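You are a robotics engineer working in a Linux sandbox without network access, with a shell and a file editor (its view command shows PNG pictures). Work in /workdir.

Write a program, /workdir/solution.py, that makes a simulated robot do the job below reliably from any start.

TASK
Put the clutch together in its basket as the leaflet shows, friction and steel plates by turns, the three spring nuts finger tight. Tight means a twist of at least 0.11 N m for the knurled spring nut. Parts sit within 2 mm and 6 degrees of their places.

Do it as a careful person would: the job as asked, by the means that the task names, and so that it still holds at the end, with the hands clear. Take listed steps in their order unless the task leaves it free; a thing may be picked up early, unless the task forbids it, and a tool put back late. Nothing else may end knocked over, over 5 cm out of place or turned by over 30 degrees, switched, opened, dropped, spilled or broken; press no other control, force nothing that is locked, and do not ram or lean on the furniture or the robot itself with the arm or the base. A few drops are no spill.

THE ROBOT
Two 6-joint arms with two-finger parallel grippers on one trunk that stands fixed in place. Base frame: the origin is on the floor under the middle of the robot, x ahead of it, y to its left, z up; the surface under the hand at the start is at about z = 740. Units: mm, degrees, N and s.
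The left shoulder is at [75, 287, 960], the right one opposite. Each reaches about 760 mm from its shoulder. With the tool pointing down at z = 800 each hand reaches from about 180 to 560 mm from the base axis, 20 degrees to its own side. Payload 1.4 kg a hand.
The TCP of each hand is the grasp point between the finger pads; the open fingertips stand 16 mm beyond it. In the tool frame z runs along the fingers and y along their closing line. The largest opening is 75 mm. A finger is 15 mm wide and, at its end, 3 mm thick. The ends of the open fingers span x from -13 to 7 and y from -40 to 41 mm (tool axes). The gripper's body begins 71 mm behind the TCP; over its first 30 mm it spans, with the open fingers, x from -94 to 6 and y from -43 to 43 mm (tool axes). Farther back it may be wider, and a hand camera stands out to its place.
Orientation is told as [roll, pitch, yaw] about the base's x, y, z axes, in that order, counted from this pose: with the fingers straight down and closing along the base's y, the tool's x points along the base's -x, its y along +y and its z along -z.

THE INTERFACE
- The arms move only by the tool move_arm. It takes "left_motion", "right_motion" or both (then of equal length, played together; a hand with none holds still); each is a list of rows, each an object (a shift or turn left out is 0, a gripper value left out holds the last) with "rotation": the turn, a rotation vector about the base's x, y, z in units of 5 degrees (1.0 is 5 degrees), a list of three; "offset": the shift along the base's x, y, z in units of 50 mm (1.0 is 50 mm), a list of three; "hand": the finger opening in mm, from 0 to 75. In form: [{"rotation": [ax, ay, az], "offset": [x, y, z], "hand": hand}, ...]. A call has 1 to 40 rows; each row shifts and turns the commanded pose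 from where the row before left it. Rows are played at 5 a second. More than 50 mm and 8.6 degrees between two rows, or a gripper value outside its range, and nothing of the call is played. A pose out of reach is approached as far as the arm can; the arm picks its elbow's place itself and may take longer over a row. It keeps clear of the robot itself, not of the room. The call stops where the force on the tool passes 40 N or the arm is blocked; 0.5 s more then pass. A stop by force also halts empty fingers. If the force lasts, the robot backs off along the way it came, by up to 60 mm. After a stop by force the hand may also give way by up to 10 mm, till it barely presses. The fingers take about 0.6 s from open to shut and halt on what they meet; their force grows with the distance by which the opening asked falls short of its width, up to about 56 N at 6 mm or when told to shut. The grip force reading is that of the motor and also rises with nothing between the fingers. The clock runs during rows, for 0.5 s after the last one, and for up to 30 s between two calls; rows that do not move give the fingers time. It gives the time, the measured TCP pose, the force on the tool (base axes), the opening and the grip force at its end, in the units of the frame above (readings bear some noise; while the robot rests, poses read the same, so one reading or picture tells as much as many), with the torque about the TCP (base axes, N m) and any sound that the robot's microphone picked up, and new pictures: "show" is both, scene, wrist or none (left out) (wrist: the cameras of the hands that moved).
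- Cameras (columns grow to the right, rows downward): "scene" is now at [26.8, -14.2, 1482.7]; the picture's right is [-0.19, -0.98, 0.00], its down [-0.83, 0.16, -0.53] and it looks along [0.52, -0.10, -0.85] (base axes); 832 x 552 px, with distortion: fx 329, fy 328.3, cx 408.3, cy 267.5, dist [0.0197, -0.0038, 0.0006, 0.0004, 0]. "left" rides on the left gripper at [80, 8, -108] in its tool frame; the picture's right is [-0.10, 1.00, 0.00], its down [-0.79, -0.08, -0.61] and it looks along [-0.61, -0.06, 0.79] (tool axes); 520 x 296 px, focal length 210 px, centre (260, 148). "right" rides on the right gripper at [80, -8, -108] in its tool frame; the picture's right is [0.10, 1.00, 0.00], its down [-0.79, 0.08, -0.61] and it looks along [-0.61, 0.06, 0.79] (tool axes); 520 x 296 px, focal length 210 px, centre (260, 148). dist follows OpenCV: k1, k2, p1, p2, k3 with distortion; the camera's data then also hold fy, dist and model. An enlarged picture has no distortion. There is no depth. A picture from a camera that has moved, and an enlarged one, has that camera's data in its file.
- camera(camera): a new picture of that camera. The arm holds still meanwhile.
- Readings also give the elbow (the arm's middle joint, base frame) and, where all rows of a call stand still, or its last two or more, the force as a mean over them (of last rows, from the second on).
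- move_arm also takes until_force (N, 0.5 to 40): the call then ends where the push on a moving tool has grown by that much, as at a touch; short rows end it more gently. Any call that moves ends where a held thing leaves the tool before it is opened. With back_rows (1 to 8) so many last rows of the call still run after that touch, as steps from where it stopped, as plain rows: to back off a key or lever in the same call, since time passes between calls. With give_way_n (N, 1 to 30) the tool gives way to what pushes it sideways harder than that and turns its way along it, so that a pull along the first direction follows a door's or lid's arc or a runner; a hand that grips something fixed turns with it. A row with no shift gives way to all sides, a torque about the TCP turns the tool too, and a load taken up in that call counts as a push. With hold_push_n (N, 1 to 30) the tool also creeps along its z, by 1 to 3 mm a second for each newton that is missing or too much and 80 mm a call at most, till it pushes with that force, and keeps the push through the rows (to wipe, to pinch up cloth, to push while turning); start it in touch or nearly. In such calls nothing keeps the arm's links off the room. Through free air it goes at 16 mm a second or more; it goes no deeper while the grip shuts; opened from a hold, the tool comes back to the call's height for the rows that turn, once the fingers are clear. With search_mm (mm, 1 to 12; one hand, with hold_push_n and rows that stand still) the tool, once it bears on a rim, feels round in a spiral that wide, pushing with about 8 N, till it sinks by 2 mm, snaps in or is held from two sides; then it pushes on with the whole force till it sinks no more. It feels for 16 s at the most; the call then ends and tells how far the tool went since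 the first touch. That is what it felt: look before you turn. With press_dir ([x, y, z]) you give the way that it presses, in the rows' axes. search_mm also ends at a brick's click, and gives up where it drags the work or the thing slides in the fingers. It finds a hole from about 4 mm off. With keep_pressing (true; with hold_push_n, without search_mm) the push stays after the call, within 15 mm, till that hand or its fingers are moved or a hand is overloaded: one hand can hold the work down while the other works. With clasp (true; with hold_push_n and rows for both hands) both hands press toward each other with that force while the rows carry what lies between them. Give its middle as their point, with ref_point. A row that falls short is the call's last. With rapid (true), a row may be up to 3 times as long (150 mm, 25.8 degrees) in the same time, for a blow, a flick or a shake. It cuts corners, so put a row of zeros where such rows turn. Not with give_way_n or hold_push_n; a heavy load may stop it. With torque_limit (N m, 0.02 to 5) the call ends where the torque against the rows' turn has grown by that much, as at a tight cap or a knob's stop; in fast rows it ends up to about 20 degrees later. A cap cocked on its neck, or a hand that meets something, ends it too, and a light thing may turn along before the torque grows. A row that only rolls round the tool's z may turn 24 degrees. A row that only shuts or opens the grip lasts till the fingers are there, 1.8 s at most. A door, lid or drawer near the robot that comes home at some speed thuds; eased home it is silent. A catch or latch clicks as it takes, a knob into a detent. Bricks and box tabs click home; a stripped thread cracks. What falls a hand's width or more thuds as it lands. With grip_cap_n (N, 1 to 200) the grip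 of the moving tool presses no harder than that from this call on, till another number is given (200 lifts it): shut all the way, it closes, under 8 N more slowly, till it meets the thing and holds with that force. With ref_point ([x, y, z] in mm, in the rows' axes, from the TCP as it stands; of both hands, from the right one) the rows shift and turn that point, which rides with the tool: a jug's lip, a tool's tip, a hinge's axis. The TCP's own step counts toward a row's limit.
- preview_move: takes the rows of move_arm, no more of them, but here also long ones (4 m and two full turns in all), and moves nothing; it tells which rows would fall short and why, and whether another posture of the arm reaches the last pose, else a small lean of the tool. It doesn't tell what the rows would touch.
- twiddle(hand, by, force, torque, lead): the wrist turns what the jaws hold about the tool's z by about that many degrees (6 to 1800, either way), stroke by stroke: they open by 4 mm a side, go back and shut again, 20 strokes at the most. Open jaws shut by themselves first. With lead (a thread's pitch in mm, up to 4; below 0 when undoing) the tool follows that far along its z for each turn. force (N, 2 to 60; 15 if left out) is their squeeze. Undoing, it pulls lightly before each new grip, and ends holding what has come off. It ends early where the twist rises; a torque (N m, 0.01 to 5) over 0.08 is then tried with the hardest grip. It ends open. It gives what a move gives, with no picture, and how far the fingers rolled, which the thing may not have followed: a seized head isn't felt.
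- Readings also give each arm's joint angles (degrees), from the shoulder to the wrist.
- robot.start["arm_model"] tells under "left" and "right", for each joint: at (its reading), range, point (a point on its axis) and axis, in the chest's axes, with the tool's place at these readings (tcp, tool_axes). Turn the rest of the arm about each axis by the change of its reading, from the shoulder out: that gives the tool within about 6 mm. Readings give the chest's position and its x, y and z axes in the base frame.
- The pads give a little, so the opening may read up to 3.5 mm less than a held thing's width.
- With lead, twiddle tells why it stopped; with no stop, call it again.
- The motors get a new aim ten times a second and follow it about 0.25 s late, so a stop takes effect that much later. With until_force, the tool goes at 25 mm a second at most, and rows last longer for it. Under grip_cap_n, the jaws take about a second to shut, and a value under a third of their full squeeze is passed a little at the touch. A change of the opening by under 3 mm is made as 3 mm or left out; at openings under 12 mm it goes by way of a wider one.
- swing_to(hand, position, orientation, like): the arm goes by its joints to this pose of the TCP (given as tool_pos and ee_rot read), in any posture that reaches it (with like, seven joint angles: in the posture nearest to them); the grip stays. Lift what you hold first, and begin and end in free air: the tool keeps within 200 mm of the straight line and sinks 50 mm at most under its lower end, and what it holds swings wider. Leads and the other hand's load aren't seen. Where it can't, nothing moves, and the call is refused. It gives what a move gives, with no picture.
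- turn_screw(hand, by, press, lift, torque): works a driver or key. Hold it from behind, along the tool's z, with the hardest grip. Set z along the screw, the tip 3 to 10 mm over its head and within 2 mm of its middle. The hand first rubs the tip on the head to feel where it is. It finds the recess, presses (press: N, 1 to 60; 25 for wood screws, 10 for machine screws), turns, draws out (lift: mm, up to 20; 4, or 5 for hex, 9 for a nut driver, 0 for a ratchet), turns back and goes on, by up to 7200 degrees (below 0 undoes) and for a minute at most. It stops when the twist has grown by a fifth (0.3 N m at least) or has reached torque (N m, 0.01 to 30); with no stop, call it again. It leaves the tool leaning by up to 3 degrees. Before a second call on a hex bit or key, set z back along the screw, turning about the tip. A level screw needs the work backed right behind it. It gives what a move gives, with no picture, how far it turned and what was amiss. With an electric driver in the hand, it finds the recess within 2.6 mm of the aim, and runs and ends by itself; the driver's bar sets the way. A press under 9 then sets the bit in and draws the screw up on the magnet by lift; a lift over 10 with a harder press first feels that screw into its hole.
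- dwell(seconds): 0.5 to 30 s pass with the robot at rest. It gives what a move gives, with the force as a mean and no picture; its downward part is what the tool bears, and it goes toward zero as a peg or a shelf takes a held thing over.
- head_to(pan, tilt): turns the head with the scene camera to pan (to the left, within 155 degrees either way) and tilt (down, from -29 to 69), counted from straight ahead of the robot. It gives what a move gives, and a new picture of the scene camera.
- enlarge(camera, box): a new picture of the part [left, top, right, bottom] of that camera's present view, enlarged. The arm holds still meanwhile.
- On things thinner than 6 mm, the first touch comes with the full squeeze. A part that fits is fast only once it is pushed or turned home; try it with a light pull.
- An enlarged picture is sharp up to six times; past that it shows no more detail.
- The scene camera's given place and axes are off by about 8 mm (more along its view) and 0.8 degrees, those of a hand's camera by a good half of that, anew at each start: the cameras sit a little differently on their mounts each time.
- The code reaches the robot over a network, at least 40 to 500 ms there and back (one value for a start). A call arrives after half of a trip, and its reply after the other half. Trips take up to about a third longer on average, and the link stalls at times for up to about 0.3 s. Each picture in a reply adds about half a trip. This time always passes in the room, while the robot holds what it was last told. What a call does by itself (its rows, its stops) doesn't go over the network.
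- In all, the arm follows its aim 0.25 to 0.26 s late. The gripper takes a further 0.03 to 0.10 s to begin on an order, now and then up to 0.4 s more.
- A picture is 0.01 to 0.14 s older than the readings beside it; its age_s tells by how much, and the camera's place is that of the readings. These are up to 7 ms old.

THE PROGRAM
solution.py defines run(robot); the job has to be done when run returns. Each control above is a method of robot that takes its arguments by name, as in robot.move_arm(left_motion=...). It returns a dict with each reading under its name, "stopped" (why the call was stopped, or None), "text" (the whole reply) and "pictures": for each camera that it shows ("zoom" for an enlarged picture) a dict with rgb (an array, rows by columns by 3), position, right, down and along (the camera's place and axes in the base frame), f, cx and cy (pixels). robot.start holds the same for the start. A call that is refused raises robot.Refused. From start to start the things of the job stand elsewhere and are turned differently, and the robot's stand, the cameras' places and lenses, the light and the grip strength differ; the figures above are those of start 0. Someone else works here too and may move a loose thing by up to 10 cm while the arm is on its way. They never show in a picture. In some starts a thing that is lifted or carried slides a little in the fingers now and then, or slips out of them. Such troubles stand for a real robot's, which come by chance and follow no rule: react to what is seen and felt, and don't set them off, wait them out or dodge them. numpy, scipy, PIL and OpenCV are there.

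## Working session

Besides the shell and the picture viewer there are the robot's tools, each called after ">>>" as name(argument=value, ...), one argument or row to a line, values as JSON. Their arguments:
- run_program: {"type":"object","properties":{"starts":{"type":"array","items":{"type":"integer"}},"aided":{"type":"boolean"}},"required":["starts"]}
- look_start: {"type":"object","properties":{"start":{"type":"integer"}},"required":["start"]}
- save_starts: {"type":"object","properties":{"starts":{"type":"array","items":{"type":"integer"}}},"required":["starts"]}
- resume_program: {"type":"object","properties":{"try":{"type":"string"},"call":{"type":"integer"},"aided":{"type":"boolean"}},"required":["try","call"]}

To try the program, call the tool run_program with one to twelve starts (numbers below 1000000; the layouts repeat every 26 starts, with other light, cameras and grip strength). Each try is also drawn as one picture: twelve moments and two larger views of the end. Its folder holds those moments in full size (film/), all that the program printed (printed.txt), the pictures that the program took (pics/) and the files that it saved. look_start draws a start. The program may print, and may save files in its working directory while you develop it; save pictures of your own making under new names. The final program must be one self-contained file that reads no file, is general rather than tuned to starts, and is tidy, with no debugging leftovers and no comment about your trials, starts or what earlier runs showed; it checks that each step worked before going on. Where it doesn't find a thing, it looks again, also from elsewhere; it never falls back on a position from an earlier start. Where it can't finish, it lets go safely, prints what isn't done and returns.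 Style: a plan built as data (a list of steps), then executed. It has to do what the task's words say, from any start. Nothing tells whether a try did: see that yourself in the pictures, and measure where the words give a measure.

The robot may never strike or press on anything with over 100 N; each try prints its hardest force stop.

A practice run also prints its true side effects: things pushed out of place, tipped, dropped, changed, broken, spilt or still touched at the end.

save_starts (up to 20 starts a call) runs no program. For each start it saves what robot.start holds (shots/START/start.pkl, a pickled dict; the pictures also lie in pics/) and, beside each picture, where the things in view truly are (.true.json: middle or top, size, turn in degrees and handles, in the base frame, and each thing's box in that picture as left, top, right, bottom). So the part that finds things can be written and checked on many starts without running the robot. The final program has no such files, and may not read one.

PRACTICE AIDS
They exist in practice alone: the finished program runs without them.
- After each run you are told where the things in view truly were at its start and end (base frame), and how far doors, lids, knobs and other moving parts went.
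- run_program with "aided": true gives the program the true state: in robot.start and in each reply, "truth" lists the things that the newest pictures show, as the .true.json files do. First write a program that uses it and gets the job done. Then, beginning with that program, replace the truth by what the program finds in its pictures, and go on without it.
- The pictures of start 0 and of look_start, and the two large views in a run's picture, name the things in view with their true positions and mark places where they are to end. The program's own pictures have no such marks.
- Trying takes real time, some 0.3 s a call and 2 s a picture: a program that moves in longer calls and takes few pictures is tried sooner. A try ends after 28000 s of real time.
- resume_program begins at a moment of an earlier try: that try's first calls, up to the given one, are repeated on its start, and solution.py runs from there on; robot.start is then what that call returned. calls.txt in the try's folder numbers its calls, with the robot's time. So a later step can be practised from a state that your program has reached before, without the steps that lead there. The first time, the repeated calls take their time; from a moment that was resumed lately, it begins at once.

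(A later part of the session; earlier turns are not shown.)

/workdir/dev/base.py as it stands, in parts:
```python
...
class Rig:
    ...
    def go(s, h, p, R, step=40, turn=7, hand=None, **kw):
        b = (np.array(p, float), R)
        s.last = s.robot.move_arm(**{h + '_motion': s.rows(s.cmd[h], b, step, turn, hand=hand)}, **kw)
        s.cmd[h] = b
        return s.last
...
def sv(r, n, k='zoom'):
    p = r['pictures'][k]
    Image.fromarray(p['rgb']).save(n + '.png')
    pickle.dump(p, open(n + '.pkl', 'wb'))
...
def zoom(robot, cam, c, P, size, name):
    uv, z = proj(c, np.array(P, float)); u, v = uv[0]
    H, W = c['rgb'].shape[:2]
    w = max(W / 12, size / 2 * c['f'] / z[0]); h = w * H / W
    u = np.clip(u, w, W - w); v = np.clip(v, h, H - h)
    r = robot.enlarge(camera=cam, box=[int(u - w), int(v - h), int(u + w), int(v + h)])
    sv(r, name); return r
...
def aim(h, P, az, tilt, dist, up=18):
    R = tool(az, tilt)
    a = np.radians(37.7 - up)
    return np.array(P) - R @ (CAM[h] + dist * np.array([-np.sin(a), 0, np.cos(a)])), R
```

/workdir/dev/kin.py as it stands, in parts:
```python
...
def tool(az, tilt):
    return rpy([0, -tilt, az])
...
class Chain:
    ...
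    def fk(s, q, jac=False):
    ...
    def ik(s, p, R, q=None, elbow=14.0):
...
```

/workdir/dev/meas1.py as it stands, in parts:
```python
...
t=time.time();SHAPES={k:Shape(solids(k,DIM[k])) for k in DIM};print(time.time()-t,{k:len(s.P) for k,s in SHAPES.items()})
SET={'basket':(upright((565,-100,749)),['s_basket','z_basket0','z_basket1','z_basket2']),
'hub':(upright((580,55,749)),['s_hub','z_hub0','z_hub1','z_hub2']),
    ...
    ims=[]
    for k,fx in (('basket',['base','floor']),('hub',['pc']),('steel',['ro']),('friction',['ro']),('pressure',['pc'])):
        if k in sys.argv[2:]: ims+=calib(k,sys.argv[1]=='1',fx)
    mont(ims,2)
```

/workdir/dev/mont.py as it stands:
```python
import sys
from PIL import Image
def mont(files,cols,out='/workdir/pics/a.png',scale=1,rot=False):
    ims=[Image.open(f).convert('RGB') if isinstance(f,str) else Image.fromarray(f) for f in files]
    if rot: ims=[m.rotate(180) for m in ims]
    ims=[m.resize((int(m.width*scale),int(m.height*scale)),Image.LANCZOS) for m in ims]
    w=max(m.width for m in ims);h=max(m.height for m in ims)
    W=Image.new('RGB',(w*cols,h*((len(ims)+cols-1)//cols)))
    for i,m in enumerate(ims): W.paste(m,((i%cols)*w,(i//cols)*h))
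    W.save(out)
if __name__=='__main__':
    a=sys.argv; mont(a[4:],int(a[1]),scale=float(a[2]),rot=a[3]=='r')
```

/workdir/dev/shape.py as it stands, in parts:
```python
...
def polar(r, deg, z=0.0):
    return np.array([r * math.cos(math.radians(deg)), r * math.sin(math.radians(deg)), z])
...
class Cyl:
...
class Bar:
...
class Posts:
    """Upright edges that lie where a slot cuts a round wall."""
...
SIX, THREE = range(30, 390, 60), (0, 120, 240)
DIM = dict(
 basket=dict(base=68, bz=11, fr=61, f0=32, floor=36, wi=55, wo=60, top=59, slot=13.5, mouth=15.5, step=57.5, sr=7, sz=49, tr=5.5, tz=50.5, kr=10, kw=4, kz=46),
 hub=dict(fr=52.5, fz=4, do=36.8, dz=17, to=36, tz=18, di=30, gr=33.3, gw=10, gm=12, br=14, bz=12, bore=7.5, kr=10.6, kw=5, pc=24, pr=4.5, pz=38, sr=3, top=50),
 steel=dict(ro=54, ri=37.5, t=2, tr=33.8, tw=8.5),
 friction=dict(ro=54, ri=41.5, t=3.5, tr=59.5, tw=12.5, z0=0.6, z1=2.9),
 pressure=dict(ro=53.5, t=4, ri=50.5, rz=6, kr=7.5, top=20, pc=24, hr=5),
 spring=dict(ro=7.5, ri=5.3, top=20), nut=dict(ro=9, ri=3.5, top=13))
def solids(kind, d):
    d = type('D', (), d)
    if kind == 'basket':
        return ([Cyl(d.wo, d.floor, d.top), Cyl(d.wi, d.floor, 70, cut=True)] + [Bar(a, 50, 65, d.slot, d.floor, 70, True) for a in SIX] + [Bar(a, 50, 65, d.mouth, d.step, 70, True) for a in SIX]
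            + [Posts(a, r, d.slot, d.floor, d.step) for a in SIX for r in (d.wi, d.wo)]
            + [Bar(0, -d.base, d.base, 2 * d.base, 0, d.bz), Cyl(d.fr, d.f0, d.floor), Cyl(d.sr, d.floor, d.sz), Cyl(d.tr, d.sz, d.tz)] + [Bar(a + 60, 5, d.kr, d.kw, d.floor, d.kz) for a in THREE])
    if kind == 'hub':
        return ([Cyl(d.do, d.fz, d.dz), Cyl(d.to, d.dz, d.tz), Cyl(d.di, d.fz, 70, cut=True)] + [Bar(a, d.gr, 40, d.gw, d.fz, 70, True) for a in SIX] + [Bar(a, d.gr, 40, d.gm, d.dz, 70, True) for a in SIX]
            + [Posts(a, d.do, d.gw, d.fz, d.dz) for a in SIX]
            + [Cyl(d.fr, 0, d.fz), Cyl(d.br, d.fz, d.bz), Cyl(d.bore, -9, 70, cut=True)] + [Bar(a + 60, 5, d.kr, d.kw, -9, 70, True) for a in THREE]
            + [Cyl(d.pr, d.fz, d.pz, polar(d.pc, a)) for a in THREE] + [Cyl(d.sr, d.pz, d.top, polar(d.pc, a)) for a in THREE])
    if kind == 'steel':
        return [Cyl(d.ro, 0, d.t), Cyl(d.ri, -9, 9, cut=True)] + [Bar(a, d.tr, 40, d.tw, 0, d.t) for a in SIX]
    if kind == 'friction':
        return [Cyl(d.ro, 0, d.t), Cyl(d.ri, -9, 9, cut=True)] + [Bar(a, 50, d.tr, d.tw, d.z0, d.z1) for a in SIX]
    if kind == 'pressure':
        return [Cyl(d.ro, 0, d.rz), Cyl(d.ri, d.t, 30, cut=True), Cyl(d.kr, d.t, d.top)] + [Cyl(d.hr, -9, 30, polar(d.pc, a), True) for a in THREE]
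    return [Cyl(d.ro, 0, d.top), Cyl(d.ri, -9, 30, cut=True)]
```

View /workdir/pics/a.png

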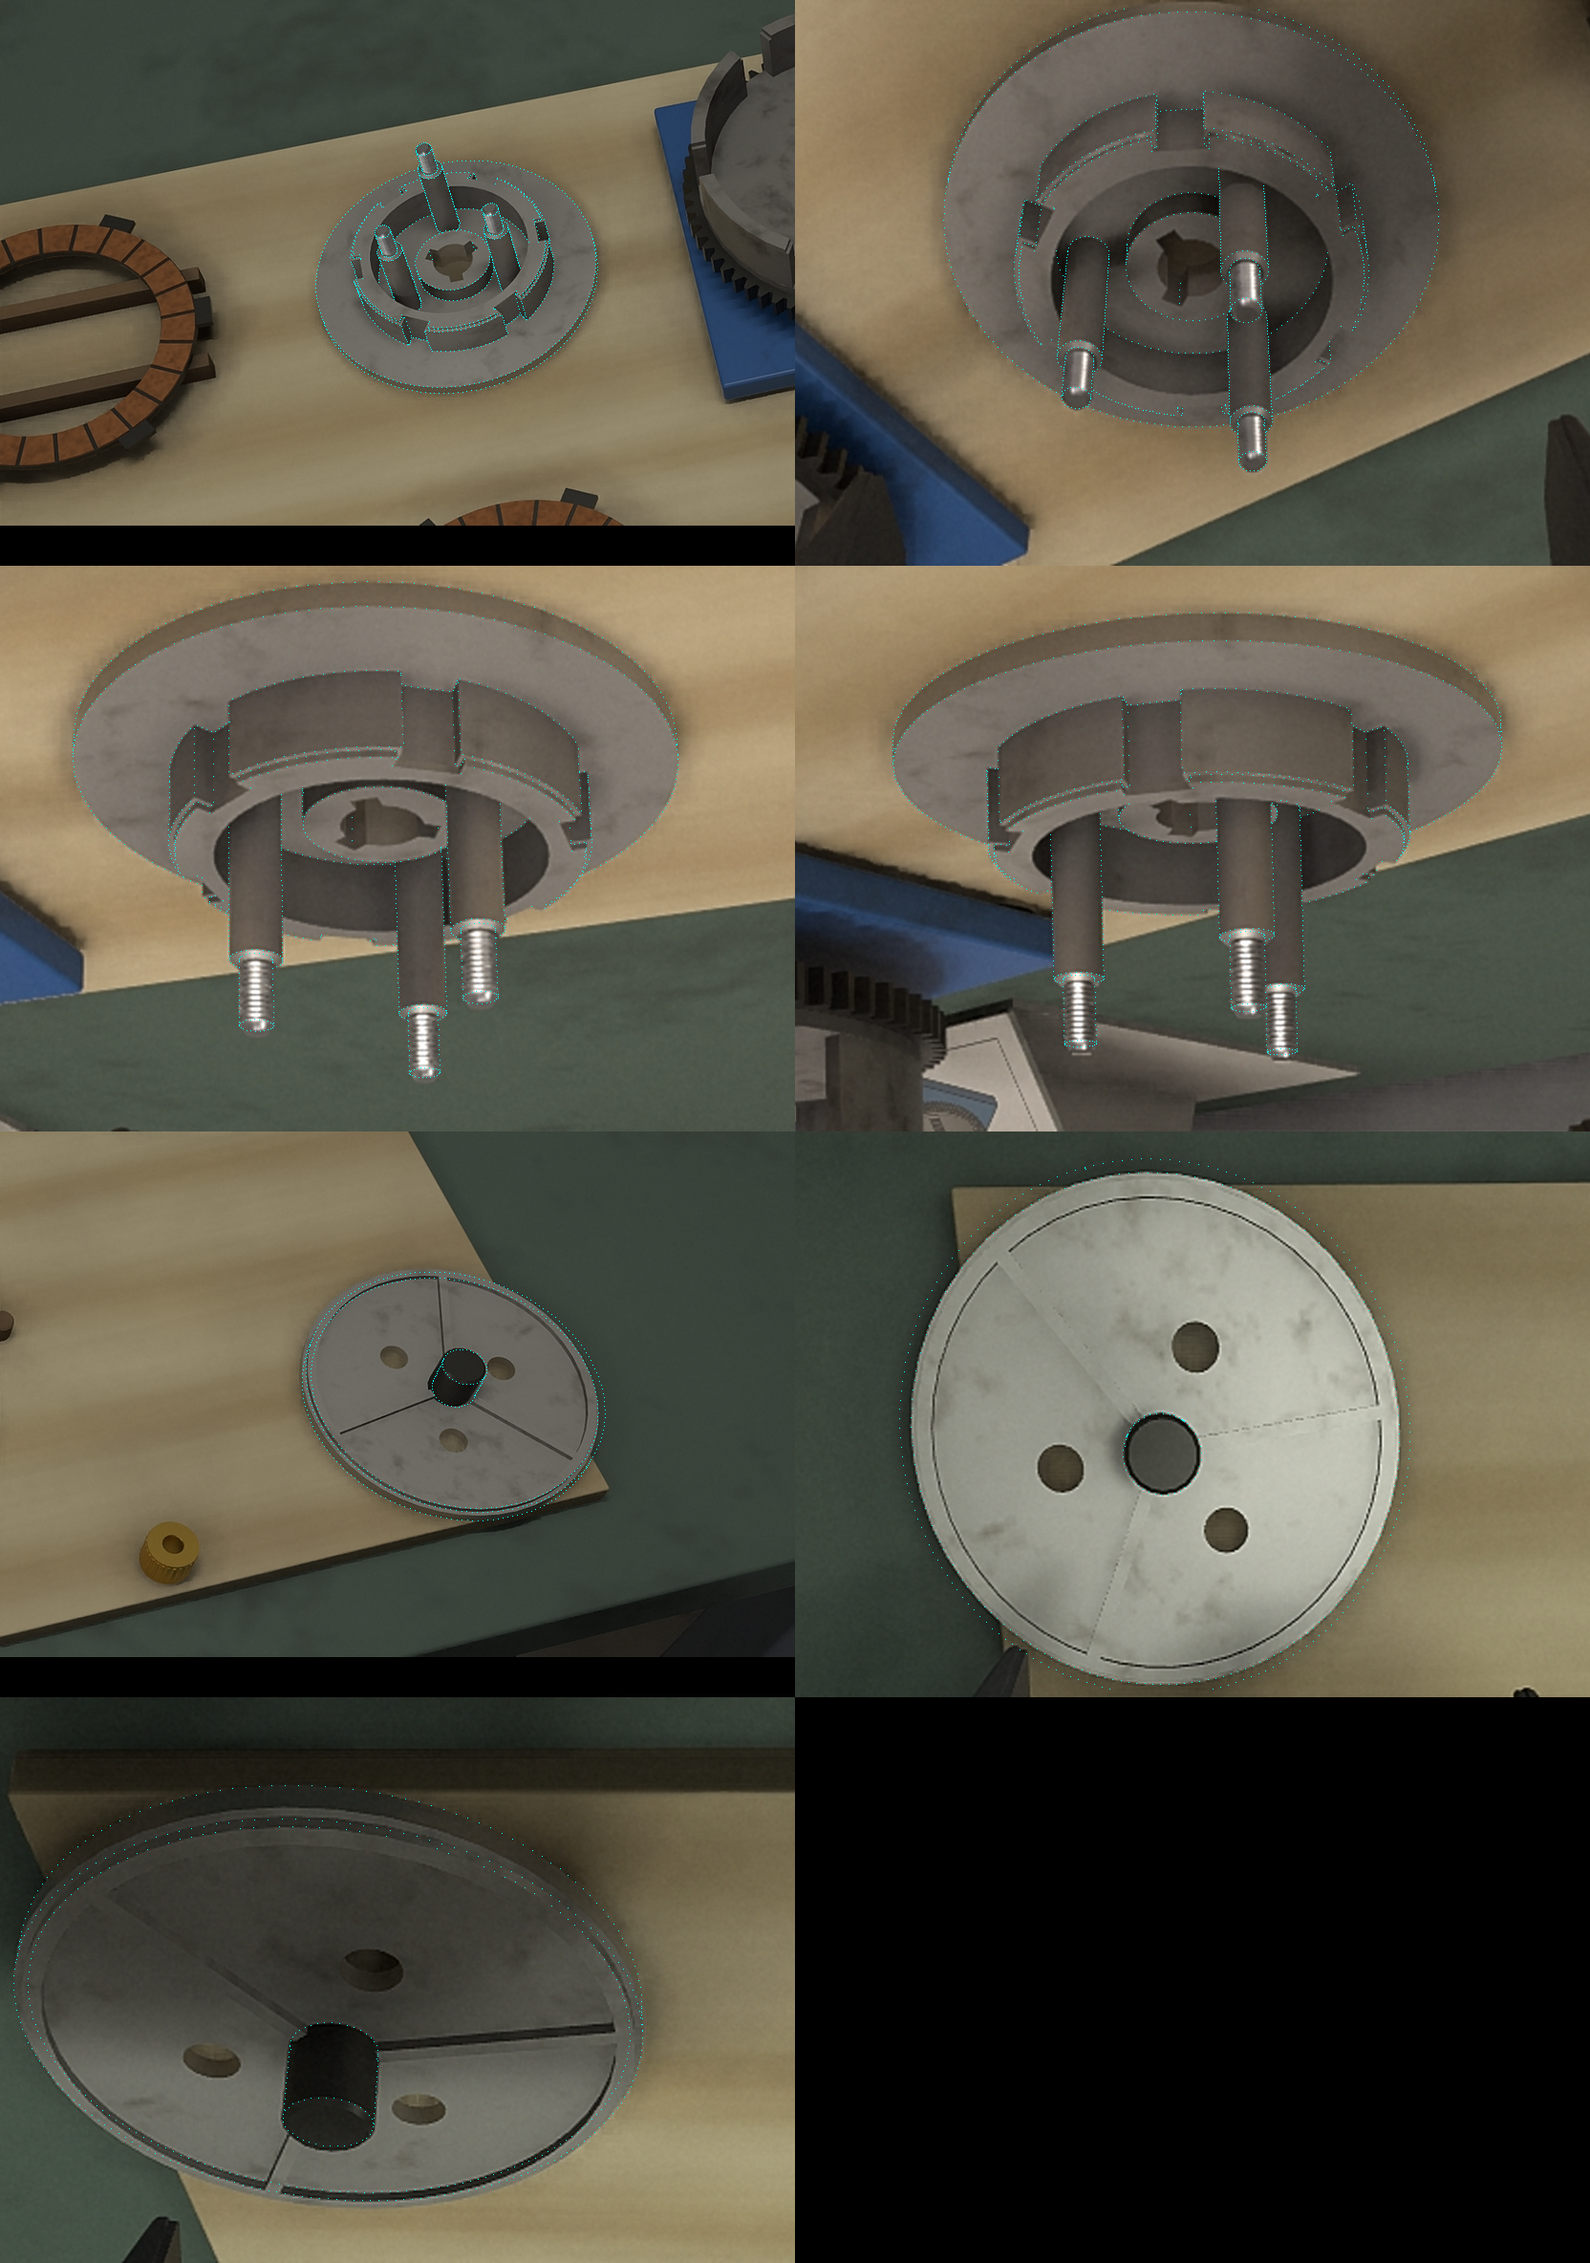

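```bash
cd /workdir/dev; python3 - <<'E'
s=open('shape.py').read()
s=s[:s.index('DIM = dict(')]
s+='''DIM = dict(
 basket=dict(base=68, bz=11.5, fr=60.1, f0=32.4, floor=36, wi=55, wo=60.1, top=59, slot=13.2, mouth=15, step=57.6, sr=7, sz=50, tr=5.5, tz=51.5, kr=9.8, kw=4.1, kz=47),
 hub=dict(fr=53, fz=4, do=37, dz=17, to=36, tz=18.2, di=29.5, gr=33.1, gw=9.2, gm=11, br=14, bz=11, bore=7.5, kr=10.6, kw=5, pc=22.5, pr=4.5, pz=38.2, sr=2.9, top=50.5),
 steel=dict(ro=54, ri=37.5, t=1.8, tr=33.7, tw=8.2),
 friction=dict(ro=54, ri=41.5, t=3.3, tr=59.9, tw=12.1, z0=0.8, z1=2.5),
 pressure=dict(ro=53.5, t=4, ri=50, rr=53, rz=5.5, kr=7.7, top=19.7, pc=22.5, hr=4.8, bw=3, bz=5.4),
 spring=dict(ro=7.5, ri=5.3, top=20), nut=dict(ro=9, ri=3.5, top=13))
def solids(kind, d):
    d = type('D', (), d)
    if kind == 'basket':
        return ([Cyl(d.wo, d.floor, d.top), Cyl(d.wi, d.floor, d.top, cut=True)] + [Bar(a, 50, 65, d.slot, d.floor, d.step, True) for a in SIX] + [Bar(a, 50, 65, d.mouth, d.step, d.top, True) for a in SIX]
            + [Posts(a, r, d.slot, d.floor, d.step) for a in SIX for r in (d.wi, d.wo)]
            + [Bar(0, -d.base, d.base, 2 * d.base, 0, d.bz), Cyl(d.fr, d.f0, d.floor), Cyl(d.sr, d.floor, d.sz), Cyl(d.tr, d.sz, d.tz)] + [Bar(a + 60, 5, d.kr, d.kw, d.floor, d.kz) for a in THREE])
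    if kind == 'hub':
        return ([Cyl(d.do, d.fz, d.dz), Cyl(d.to, d.dz, d.tz), Cyl(d.di, d.fz, d.tz, cut=True)] + [Bar(a, d.gr, 40, d.gw, d.fz, d.dz, True) for a in SIX] + [Bar(a, d.gr, 40, d.gm, d.dz, d.tz, True) for a in SIX]
            + [Posts(a, d.do, d.gw, d.fz, d.dz) for a in SIX]
            + [Cyl(d.fr, 0, d.fz), Cyl(d.br, d.fz, d.bz), Cyl(d.bore, 0, d.bz, cut=True)] + [Bar(a + 60, 5, d.kr, d.kw, 0, d.bz, True) for a in THREE]
            + [Cyl(d.pr, d.fz, d.pz, polar(d.pc, a)) for a in THREE] + [Cyl(d.sr, d.pz, d.top, polar(d.pc, a)) for a in THREE])
    if kind == 'steel':
        return [Cyl(d.ro, 0, d.t), Cyl(d.ri, 0, d.t, cut=True)] + [Bar(a, d.tr, 40, d.tw, 0, d.t) for a in SIX]
    if kind == 'friction':
        return [Cyl(d.ro, 0, d.t), Cyl(d.ri, 0, d.t, cut=True)] + [Bar(a, 50, d.tr, d.tw, d.z0, d.z1) for a in SIX]
    if kind == 'pressure':
        return ([Cyl(d.ro, 0, d.t), Cyl(d.rr, d.t, d.rz), Cyl(d.ri, d.t, d.rz, cut=True), Cyl(d.kr, d.t, d.top)] + [Cyl(d.hr, 0, d.t, polar(d.pc, a), True) for a in THREE]
            + [Bar(a + 60, 5, 51, d.bw, d.t, d.bz) for a in THREE])
    return [Cyl(d.ro, 0, d.top), Cyl(d.ri, 0, d.top, cut=True)]
'''
open('shape.py','w').write(s)
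s=open('meas1.py').read()
s=s.replace("('hub',['pc'])","('hub',['fr'])").replace("('pressure',['pc'])","('pressure',['ro'])").replace("mont(ims,2)","mont(ims[-3:],2,scale=.8)").replace("'z_basket0',","")
open('meas1.py','w').write(s)
E
export OMP_NUM_THREADS=1 OPENBLAS_NUM_THREADS=1; python3 meas1.py 1 basket steel friction hub pressure
```

```text
0.12333297729492188 {'basket': 1990, 'hub': 2046, 'steel': 764, 'friction': 964, 'pressure': 1540, 'spring': 136, 'nut': 134}
basket [(0.36, 0.59), (0.33, 0.58), (0.37, 0.59)] {'base': 68, 'bz': 11.39, 'fr': 60.13, 'f0': 32.35, 'floor': 36, 'wi': 54.99, 'wo': 60.18, 'top': 59.15, 'slot': 13.19, 'mouth': 15.53, 'step': 57.16, 'sr': 7.0, 'sz': 50.53, 'tr': 5.41, 'tz': 52.11, 'kr': 9.81, 'kw': 4.11, 'kz': 47.11}
     [-1.03 14.11 -3.37] [-0.01  0.24  0.57]
     [ -1.54 -22.05  -0.66] [-2.82  4.44  3.76]
     [  5.01 -17.28  -8.32] [-1.95  2.96  3.42]
hub [(0.31, 0.58), (0.34, 0.45), (0.32, 0.55), (0.34, 0.54)] {'fr': 53, 'fz': 4.03, 'do': 37.04, 'dz': 16.98, 'to': 36.07, 'tz': 18.25, 'di': 29.45, 'gr': 33.06, 'gw': 9.08, 'gm': 10.61, 'br': 14.03, 'bz': 11.04, 'bore': 7.4, 'kr': 10.23, 'kw': 4.8, 'pc': 22.53, 'pr': 4.49, 'pz': 38.29, 'sr': 2.88, 'top': 50.02}
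     [ 1.48 15.13 -4.09] [-0.08  0.34  0.53]
     [-3.15  5.66  1.12] [ 0.36  0.89 -0.26]
     [-5.21  6.89 -1.97] [ 0.54  0.64 -0.35]
     [-4.08  6.35 -2.54] [ 0.33  0.73 -0.34]
steel [(0.28, 0.59), (0.44, 0.63), (0.25, 0.69)] {'ro': 54, 'ri': 37.76, 't': 1.88, 'tr': 33.74, 'tw': 8.15}
     [-0.74 14.27 -3.84] [0.   0.25 0.59]
     [-15.24 -13.93   9.69] [0.33 5.18 3.56]
     [ -4.45 -15.86   0.01] [-1.06  4.71  3.72]
friction [(0.41, 0.57), (0.46, 0.55), (0.41, 0.61)] {'ro': 54, 'ri': 41.51, 't': 3.08, 'tr': 59.87, 'tw': 12.11, 'z0': 0.58, 'z1': 2.42}
     [-2.73 15.16 -1.79] [-0.13  0.16  0.54]
     [-1.79  5.47  3.49] [ 0.27 -0.25  0.3 ]
     [-4.2   9.02  0.79] [ 0.51  0.54 -0.14]
pressure [(0.48, 0.51), (0.35, 0.76), (0.46, 0.47)] {'ro': 53.5, 't': 3.96, 'ri': 49.43, 'rr': 53.31, 'rz': 5.44, 'kr': 7.92, 'top': 19.1, 'pc': 22.59, 'hr': 5.06, 'bw': 2.8, 'bz': 4.07}
     [-1.21 18.32 -8.68] [-0.32  0.06  0.52]
     [ 2.83 -7.85 12.78] [3.98 2.85 3.05]
     [-2.23 -2.63 -2.02] [1.51 3.56 3.82]
```

View /workdir/pics/a.png

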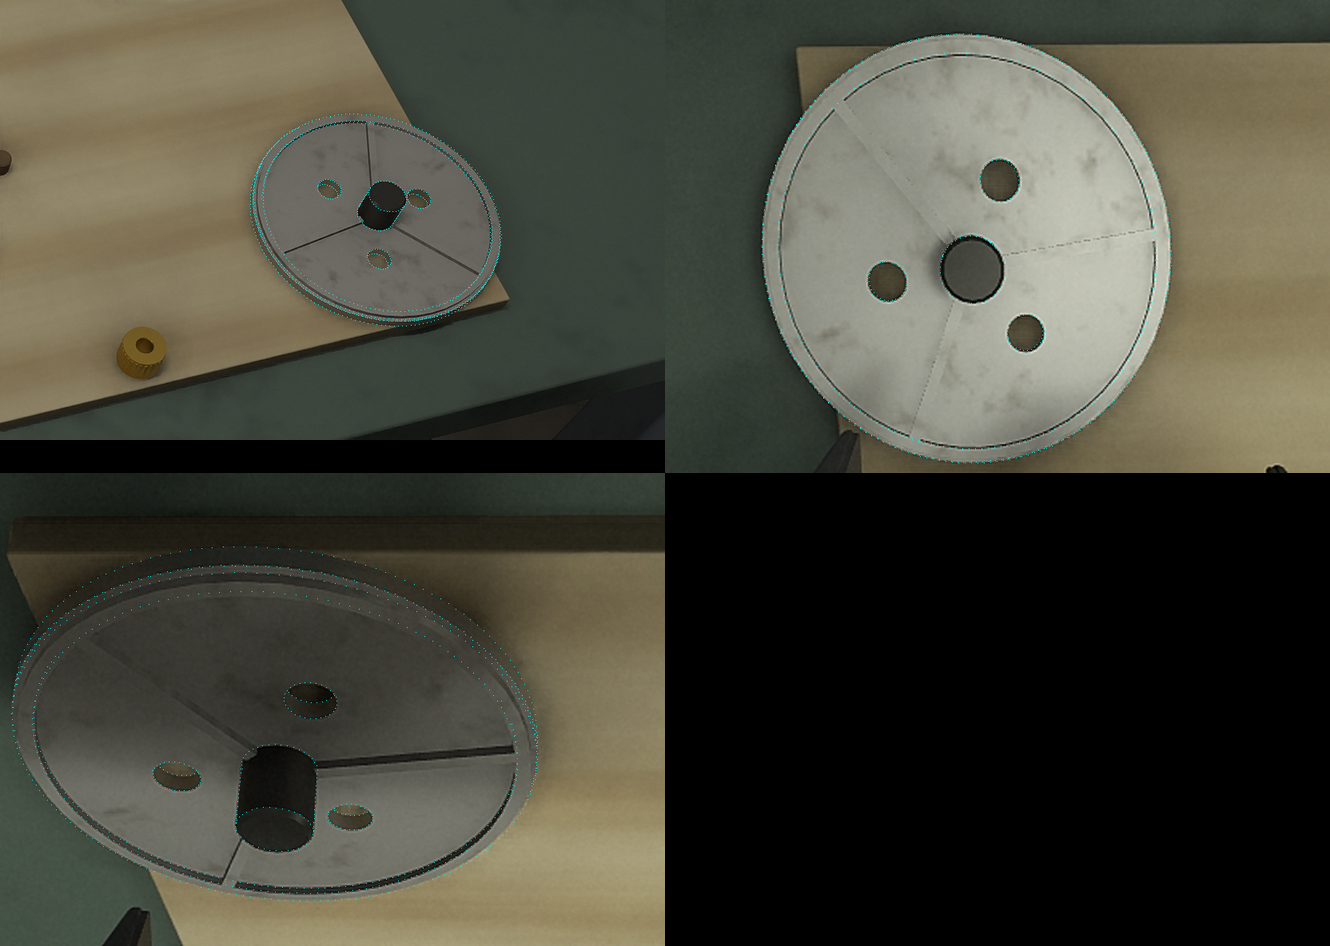

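```bash
cd /workdir; sed -i 's/pressure=dict(.*/pressure=dict(ro=53.5, t=4, ri=49.5, rr=52.2, rz=5.6, kr=8, top=19.3, pc=22.5, hr=5.05, bw=3, bz=5.9),/' dev/shape.py; (cd dev; python3 meas1.py 1 pressure | head -2)
cat > dev/e3.py <<'E'
def run(robot):
    g = Rig(robot); log=[]
    def snap(h,box=None):
        r=robot.enlarge(camera=h,box=box) if box else robot.camera(camera=h)
        log.append((h,{k:v for k,v in g.last.items() if k!='pictures'},r['pictures']['zoom' if box else h],g.cmd[h]))
    rng=np.random.default_rng(1)
    g.go('left',[280,400,1000],tool(0,0)); g.go('right',[250,-500,1000],tool(-20,0))
    for h,sg in (('left',1),('right',-1)):
        n=0
        while n<16:
            P=[(565,-100,790),(580,55,775),(415,55,760),(415,205,760),(580,205,760)][rng.integers(5)] if h=='left' else [(565,-100,790),(580,-255,760),(580,-405,760),(382,-440,759),(580,55,775)][rng.integers(5)]
            az=np.degrees(np.arctan2(P[1]-sg*300,P[0]-60))+rng.uniform(-50,50)
            p,R=aim(h,P,az,rng.uniform(0,45),rng.uniform(230,300),15)
            q,e=g.chain[h].ik(p,R,elbow=35)
            if e>0.1 or p[2]<870 or np.abs(q[[3,5]]).max()>85: continue
            n+=1
            g.go(h,p,R); snap(h,[110,0,410,171])
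        P=(565,-100,790)
        p,R=aim(h,P,-35 if h=='left' else 20,30,250,15)
        q0,e=g.chain[h].ik(p,R)
        for j in range(6):
            for s in (1,-1):
                q=q0.copy(); q[j]+=3*s
                g.go(h,*g.chain[h].fk(q)); g.go(h,p,R); snap(h,[110,0,410,171])
        g.go(h,[280,sg*400,1000],tool(0,0))
    pickle.dump((robot.start['arm_model'],log),open('log.pkl','wb'))
    g.go('right',[420,-60,950],tool(0,0),hand=30)
    p,R=aim('left',(420,-60,970),-90,50,230,12); print(g.chain['left'].ik(p,R))
    g.go('left',p,R); c=robot.camera(camera='left'); sv(c,'l','left')
    zoom(robot,'left',c['pictures']['left'],(420,-60,980),220,'f0')
    g.go('right',[420,-60,950],tool(90,0))
    zoom(robot,'left',c['pictures']['left'],(420,-60,980),220,'f1')
    g.go('right',[420,-60,950],tool(45,0))
    zoom(robot,'left',c['pictures']['left'],(420,-60,980),220,'f2')
    g.go('right',[400,-300,900],tool(0,0))
    for w in (75,30,15,0):
        r=robot.move_arm(right_motion=[{'hand':w}]*3); print(r['right_width'])
        sv(robot.enlarge(camera='right',box=[130,90,390,238]),f'own{w}')
E
cat dev/kin.py dev/base.py dev/e3.py > solution.py
```

```text
0.12841296195983887 {'basket': 1990, 'hub': 2046, 'steel': 764, 'friction': 964, 'pressure': 1534, 'spring': 136, 'nut': 134}
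pressure [(0.35, 0.57), (0.58, 0.52), (0.34, 0.55)] {'ro': 53.5, 't': 4.15, 'ri': 49.09, 'rr': 52.3, 'rz': 6.22, 'kr': 7.93, 'top': 19.15, 'pc': 22.56, 'hr': 5.05, 'bw': 3.0, 'bz': 6.18}
```

>>> run_program(
  starts=[4],
)

```text
start 4: the program ran to its end; ended at 143 s after 157 calls; force stops 0; side effects: none; picture: runs/006_start4/film.png
truly, at the start (base frame, mm): clutch hub middle [580.0, 55.0, 775.0], turned -90.0 degrees; friction plate middle [580.0, 205.0, 760.0], turned -90.0 degrees; steel clutch plate middle [580.0, -255.0, 759.0], turned -90.0 degrees; friction plate middle [415.0, 205.0, 760.0], turned -90.0 degrees; steel clutch plate middle [580.0, -405.0, 759.0], turned -90.0 degrees; friction plate middle [415.0, 55.0, 760.0], turned -90.0 degrees; pressure plate middle [382.0, -440.0, 759.0], turned -172.0 degrees; clutch spring middle [450.0, -190.0, 759.0], turned -90.0 degrees; clutch spring middle [488.0, -225.0, 759.0], turned -79.0 degrees; clutch spring middle [453.0, -277.0, 759.0], turned 37.0 degrees; knurled spring nut middle [428.0, -152.0, 755.0], turned -176.0 degrees; knurled spring nut middle [411.0, -255.0, 755.0], turned 87.0 degrees; knurled spring nut middle [343.0, -313.0, 755.0], turned 14.0 degrees; clutch parts board middle [495.0, -100.0, 749.0], turned -90.0 degrees; clutch basket middle [565.0, -100.0, 778.0], turned -90.0 degrees
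truly, at the end (base frame, mm): clutch hub middle [580.0, 55.0, 775.0], turned -90.0 degrees; friction plate middle [580.0, 205.0, 760.0], turned -90.0 degrees; steel clutch plate middle [580.0, -255.0, 759.0], turned -90.0 degrees; friction plate middle [415.0, 205.0, 760.0], turned -90.0 degrees; steel clutch plate middle [580.0, -405.0, 759.0], turned -90.0 degrees; friction plate middle [415.0, 55.0, 760.0], turned -90.0 degrees; pressure plate middle [382.0, -440.0, 759.0], turned -172.0 degrees; clutch spring middle [450.0, -190.0, 759.0], turned -90.0 degrees; clutch spring middle [488.0, -225.0, 759.0], turned -79.0 degrees; clutch spring middle [453.0, -277.0, 759.0], turned 37.0 degrees; knurled spring nut middle [428.0, -152.0, 755.0], turned -176.0 degrees; knurled spring nut middle [411.0, -255.0, 755.0], turned 87.0 degrees; knurled spring nut middle [343.0, -313.0, 755.0], turned 14.0 degrees; clutch parts board middle [495.0, -100.0, 749.0], turned -90.0 degrees; clutch basket middle [565.0, -100.0, 778.0], turned -90.0 degrees; leaflet middle [805.0, -345.0, 873.0], turned -89.0 degrees
(array([ 26.09,  18.92,  81.42,  52.01,  46.52, -52.71]), np.float64(0.0023120761628782267))
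75.0
29.4
14.6
0.0
```

```bash
cd /workdir/runs/006_start4; python3 ../../dev/mont.py 3 1.1 r f0.png f1.png f2.png own75.png own30.png own0.png
```

```text
(no output)
```

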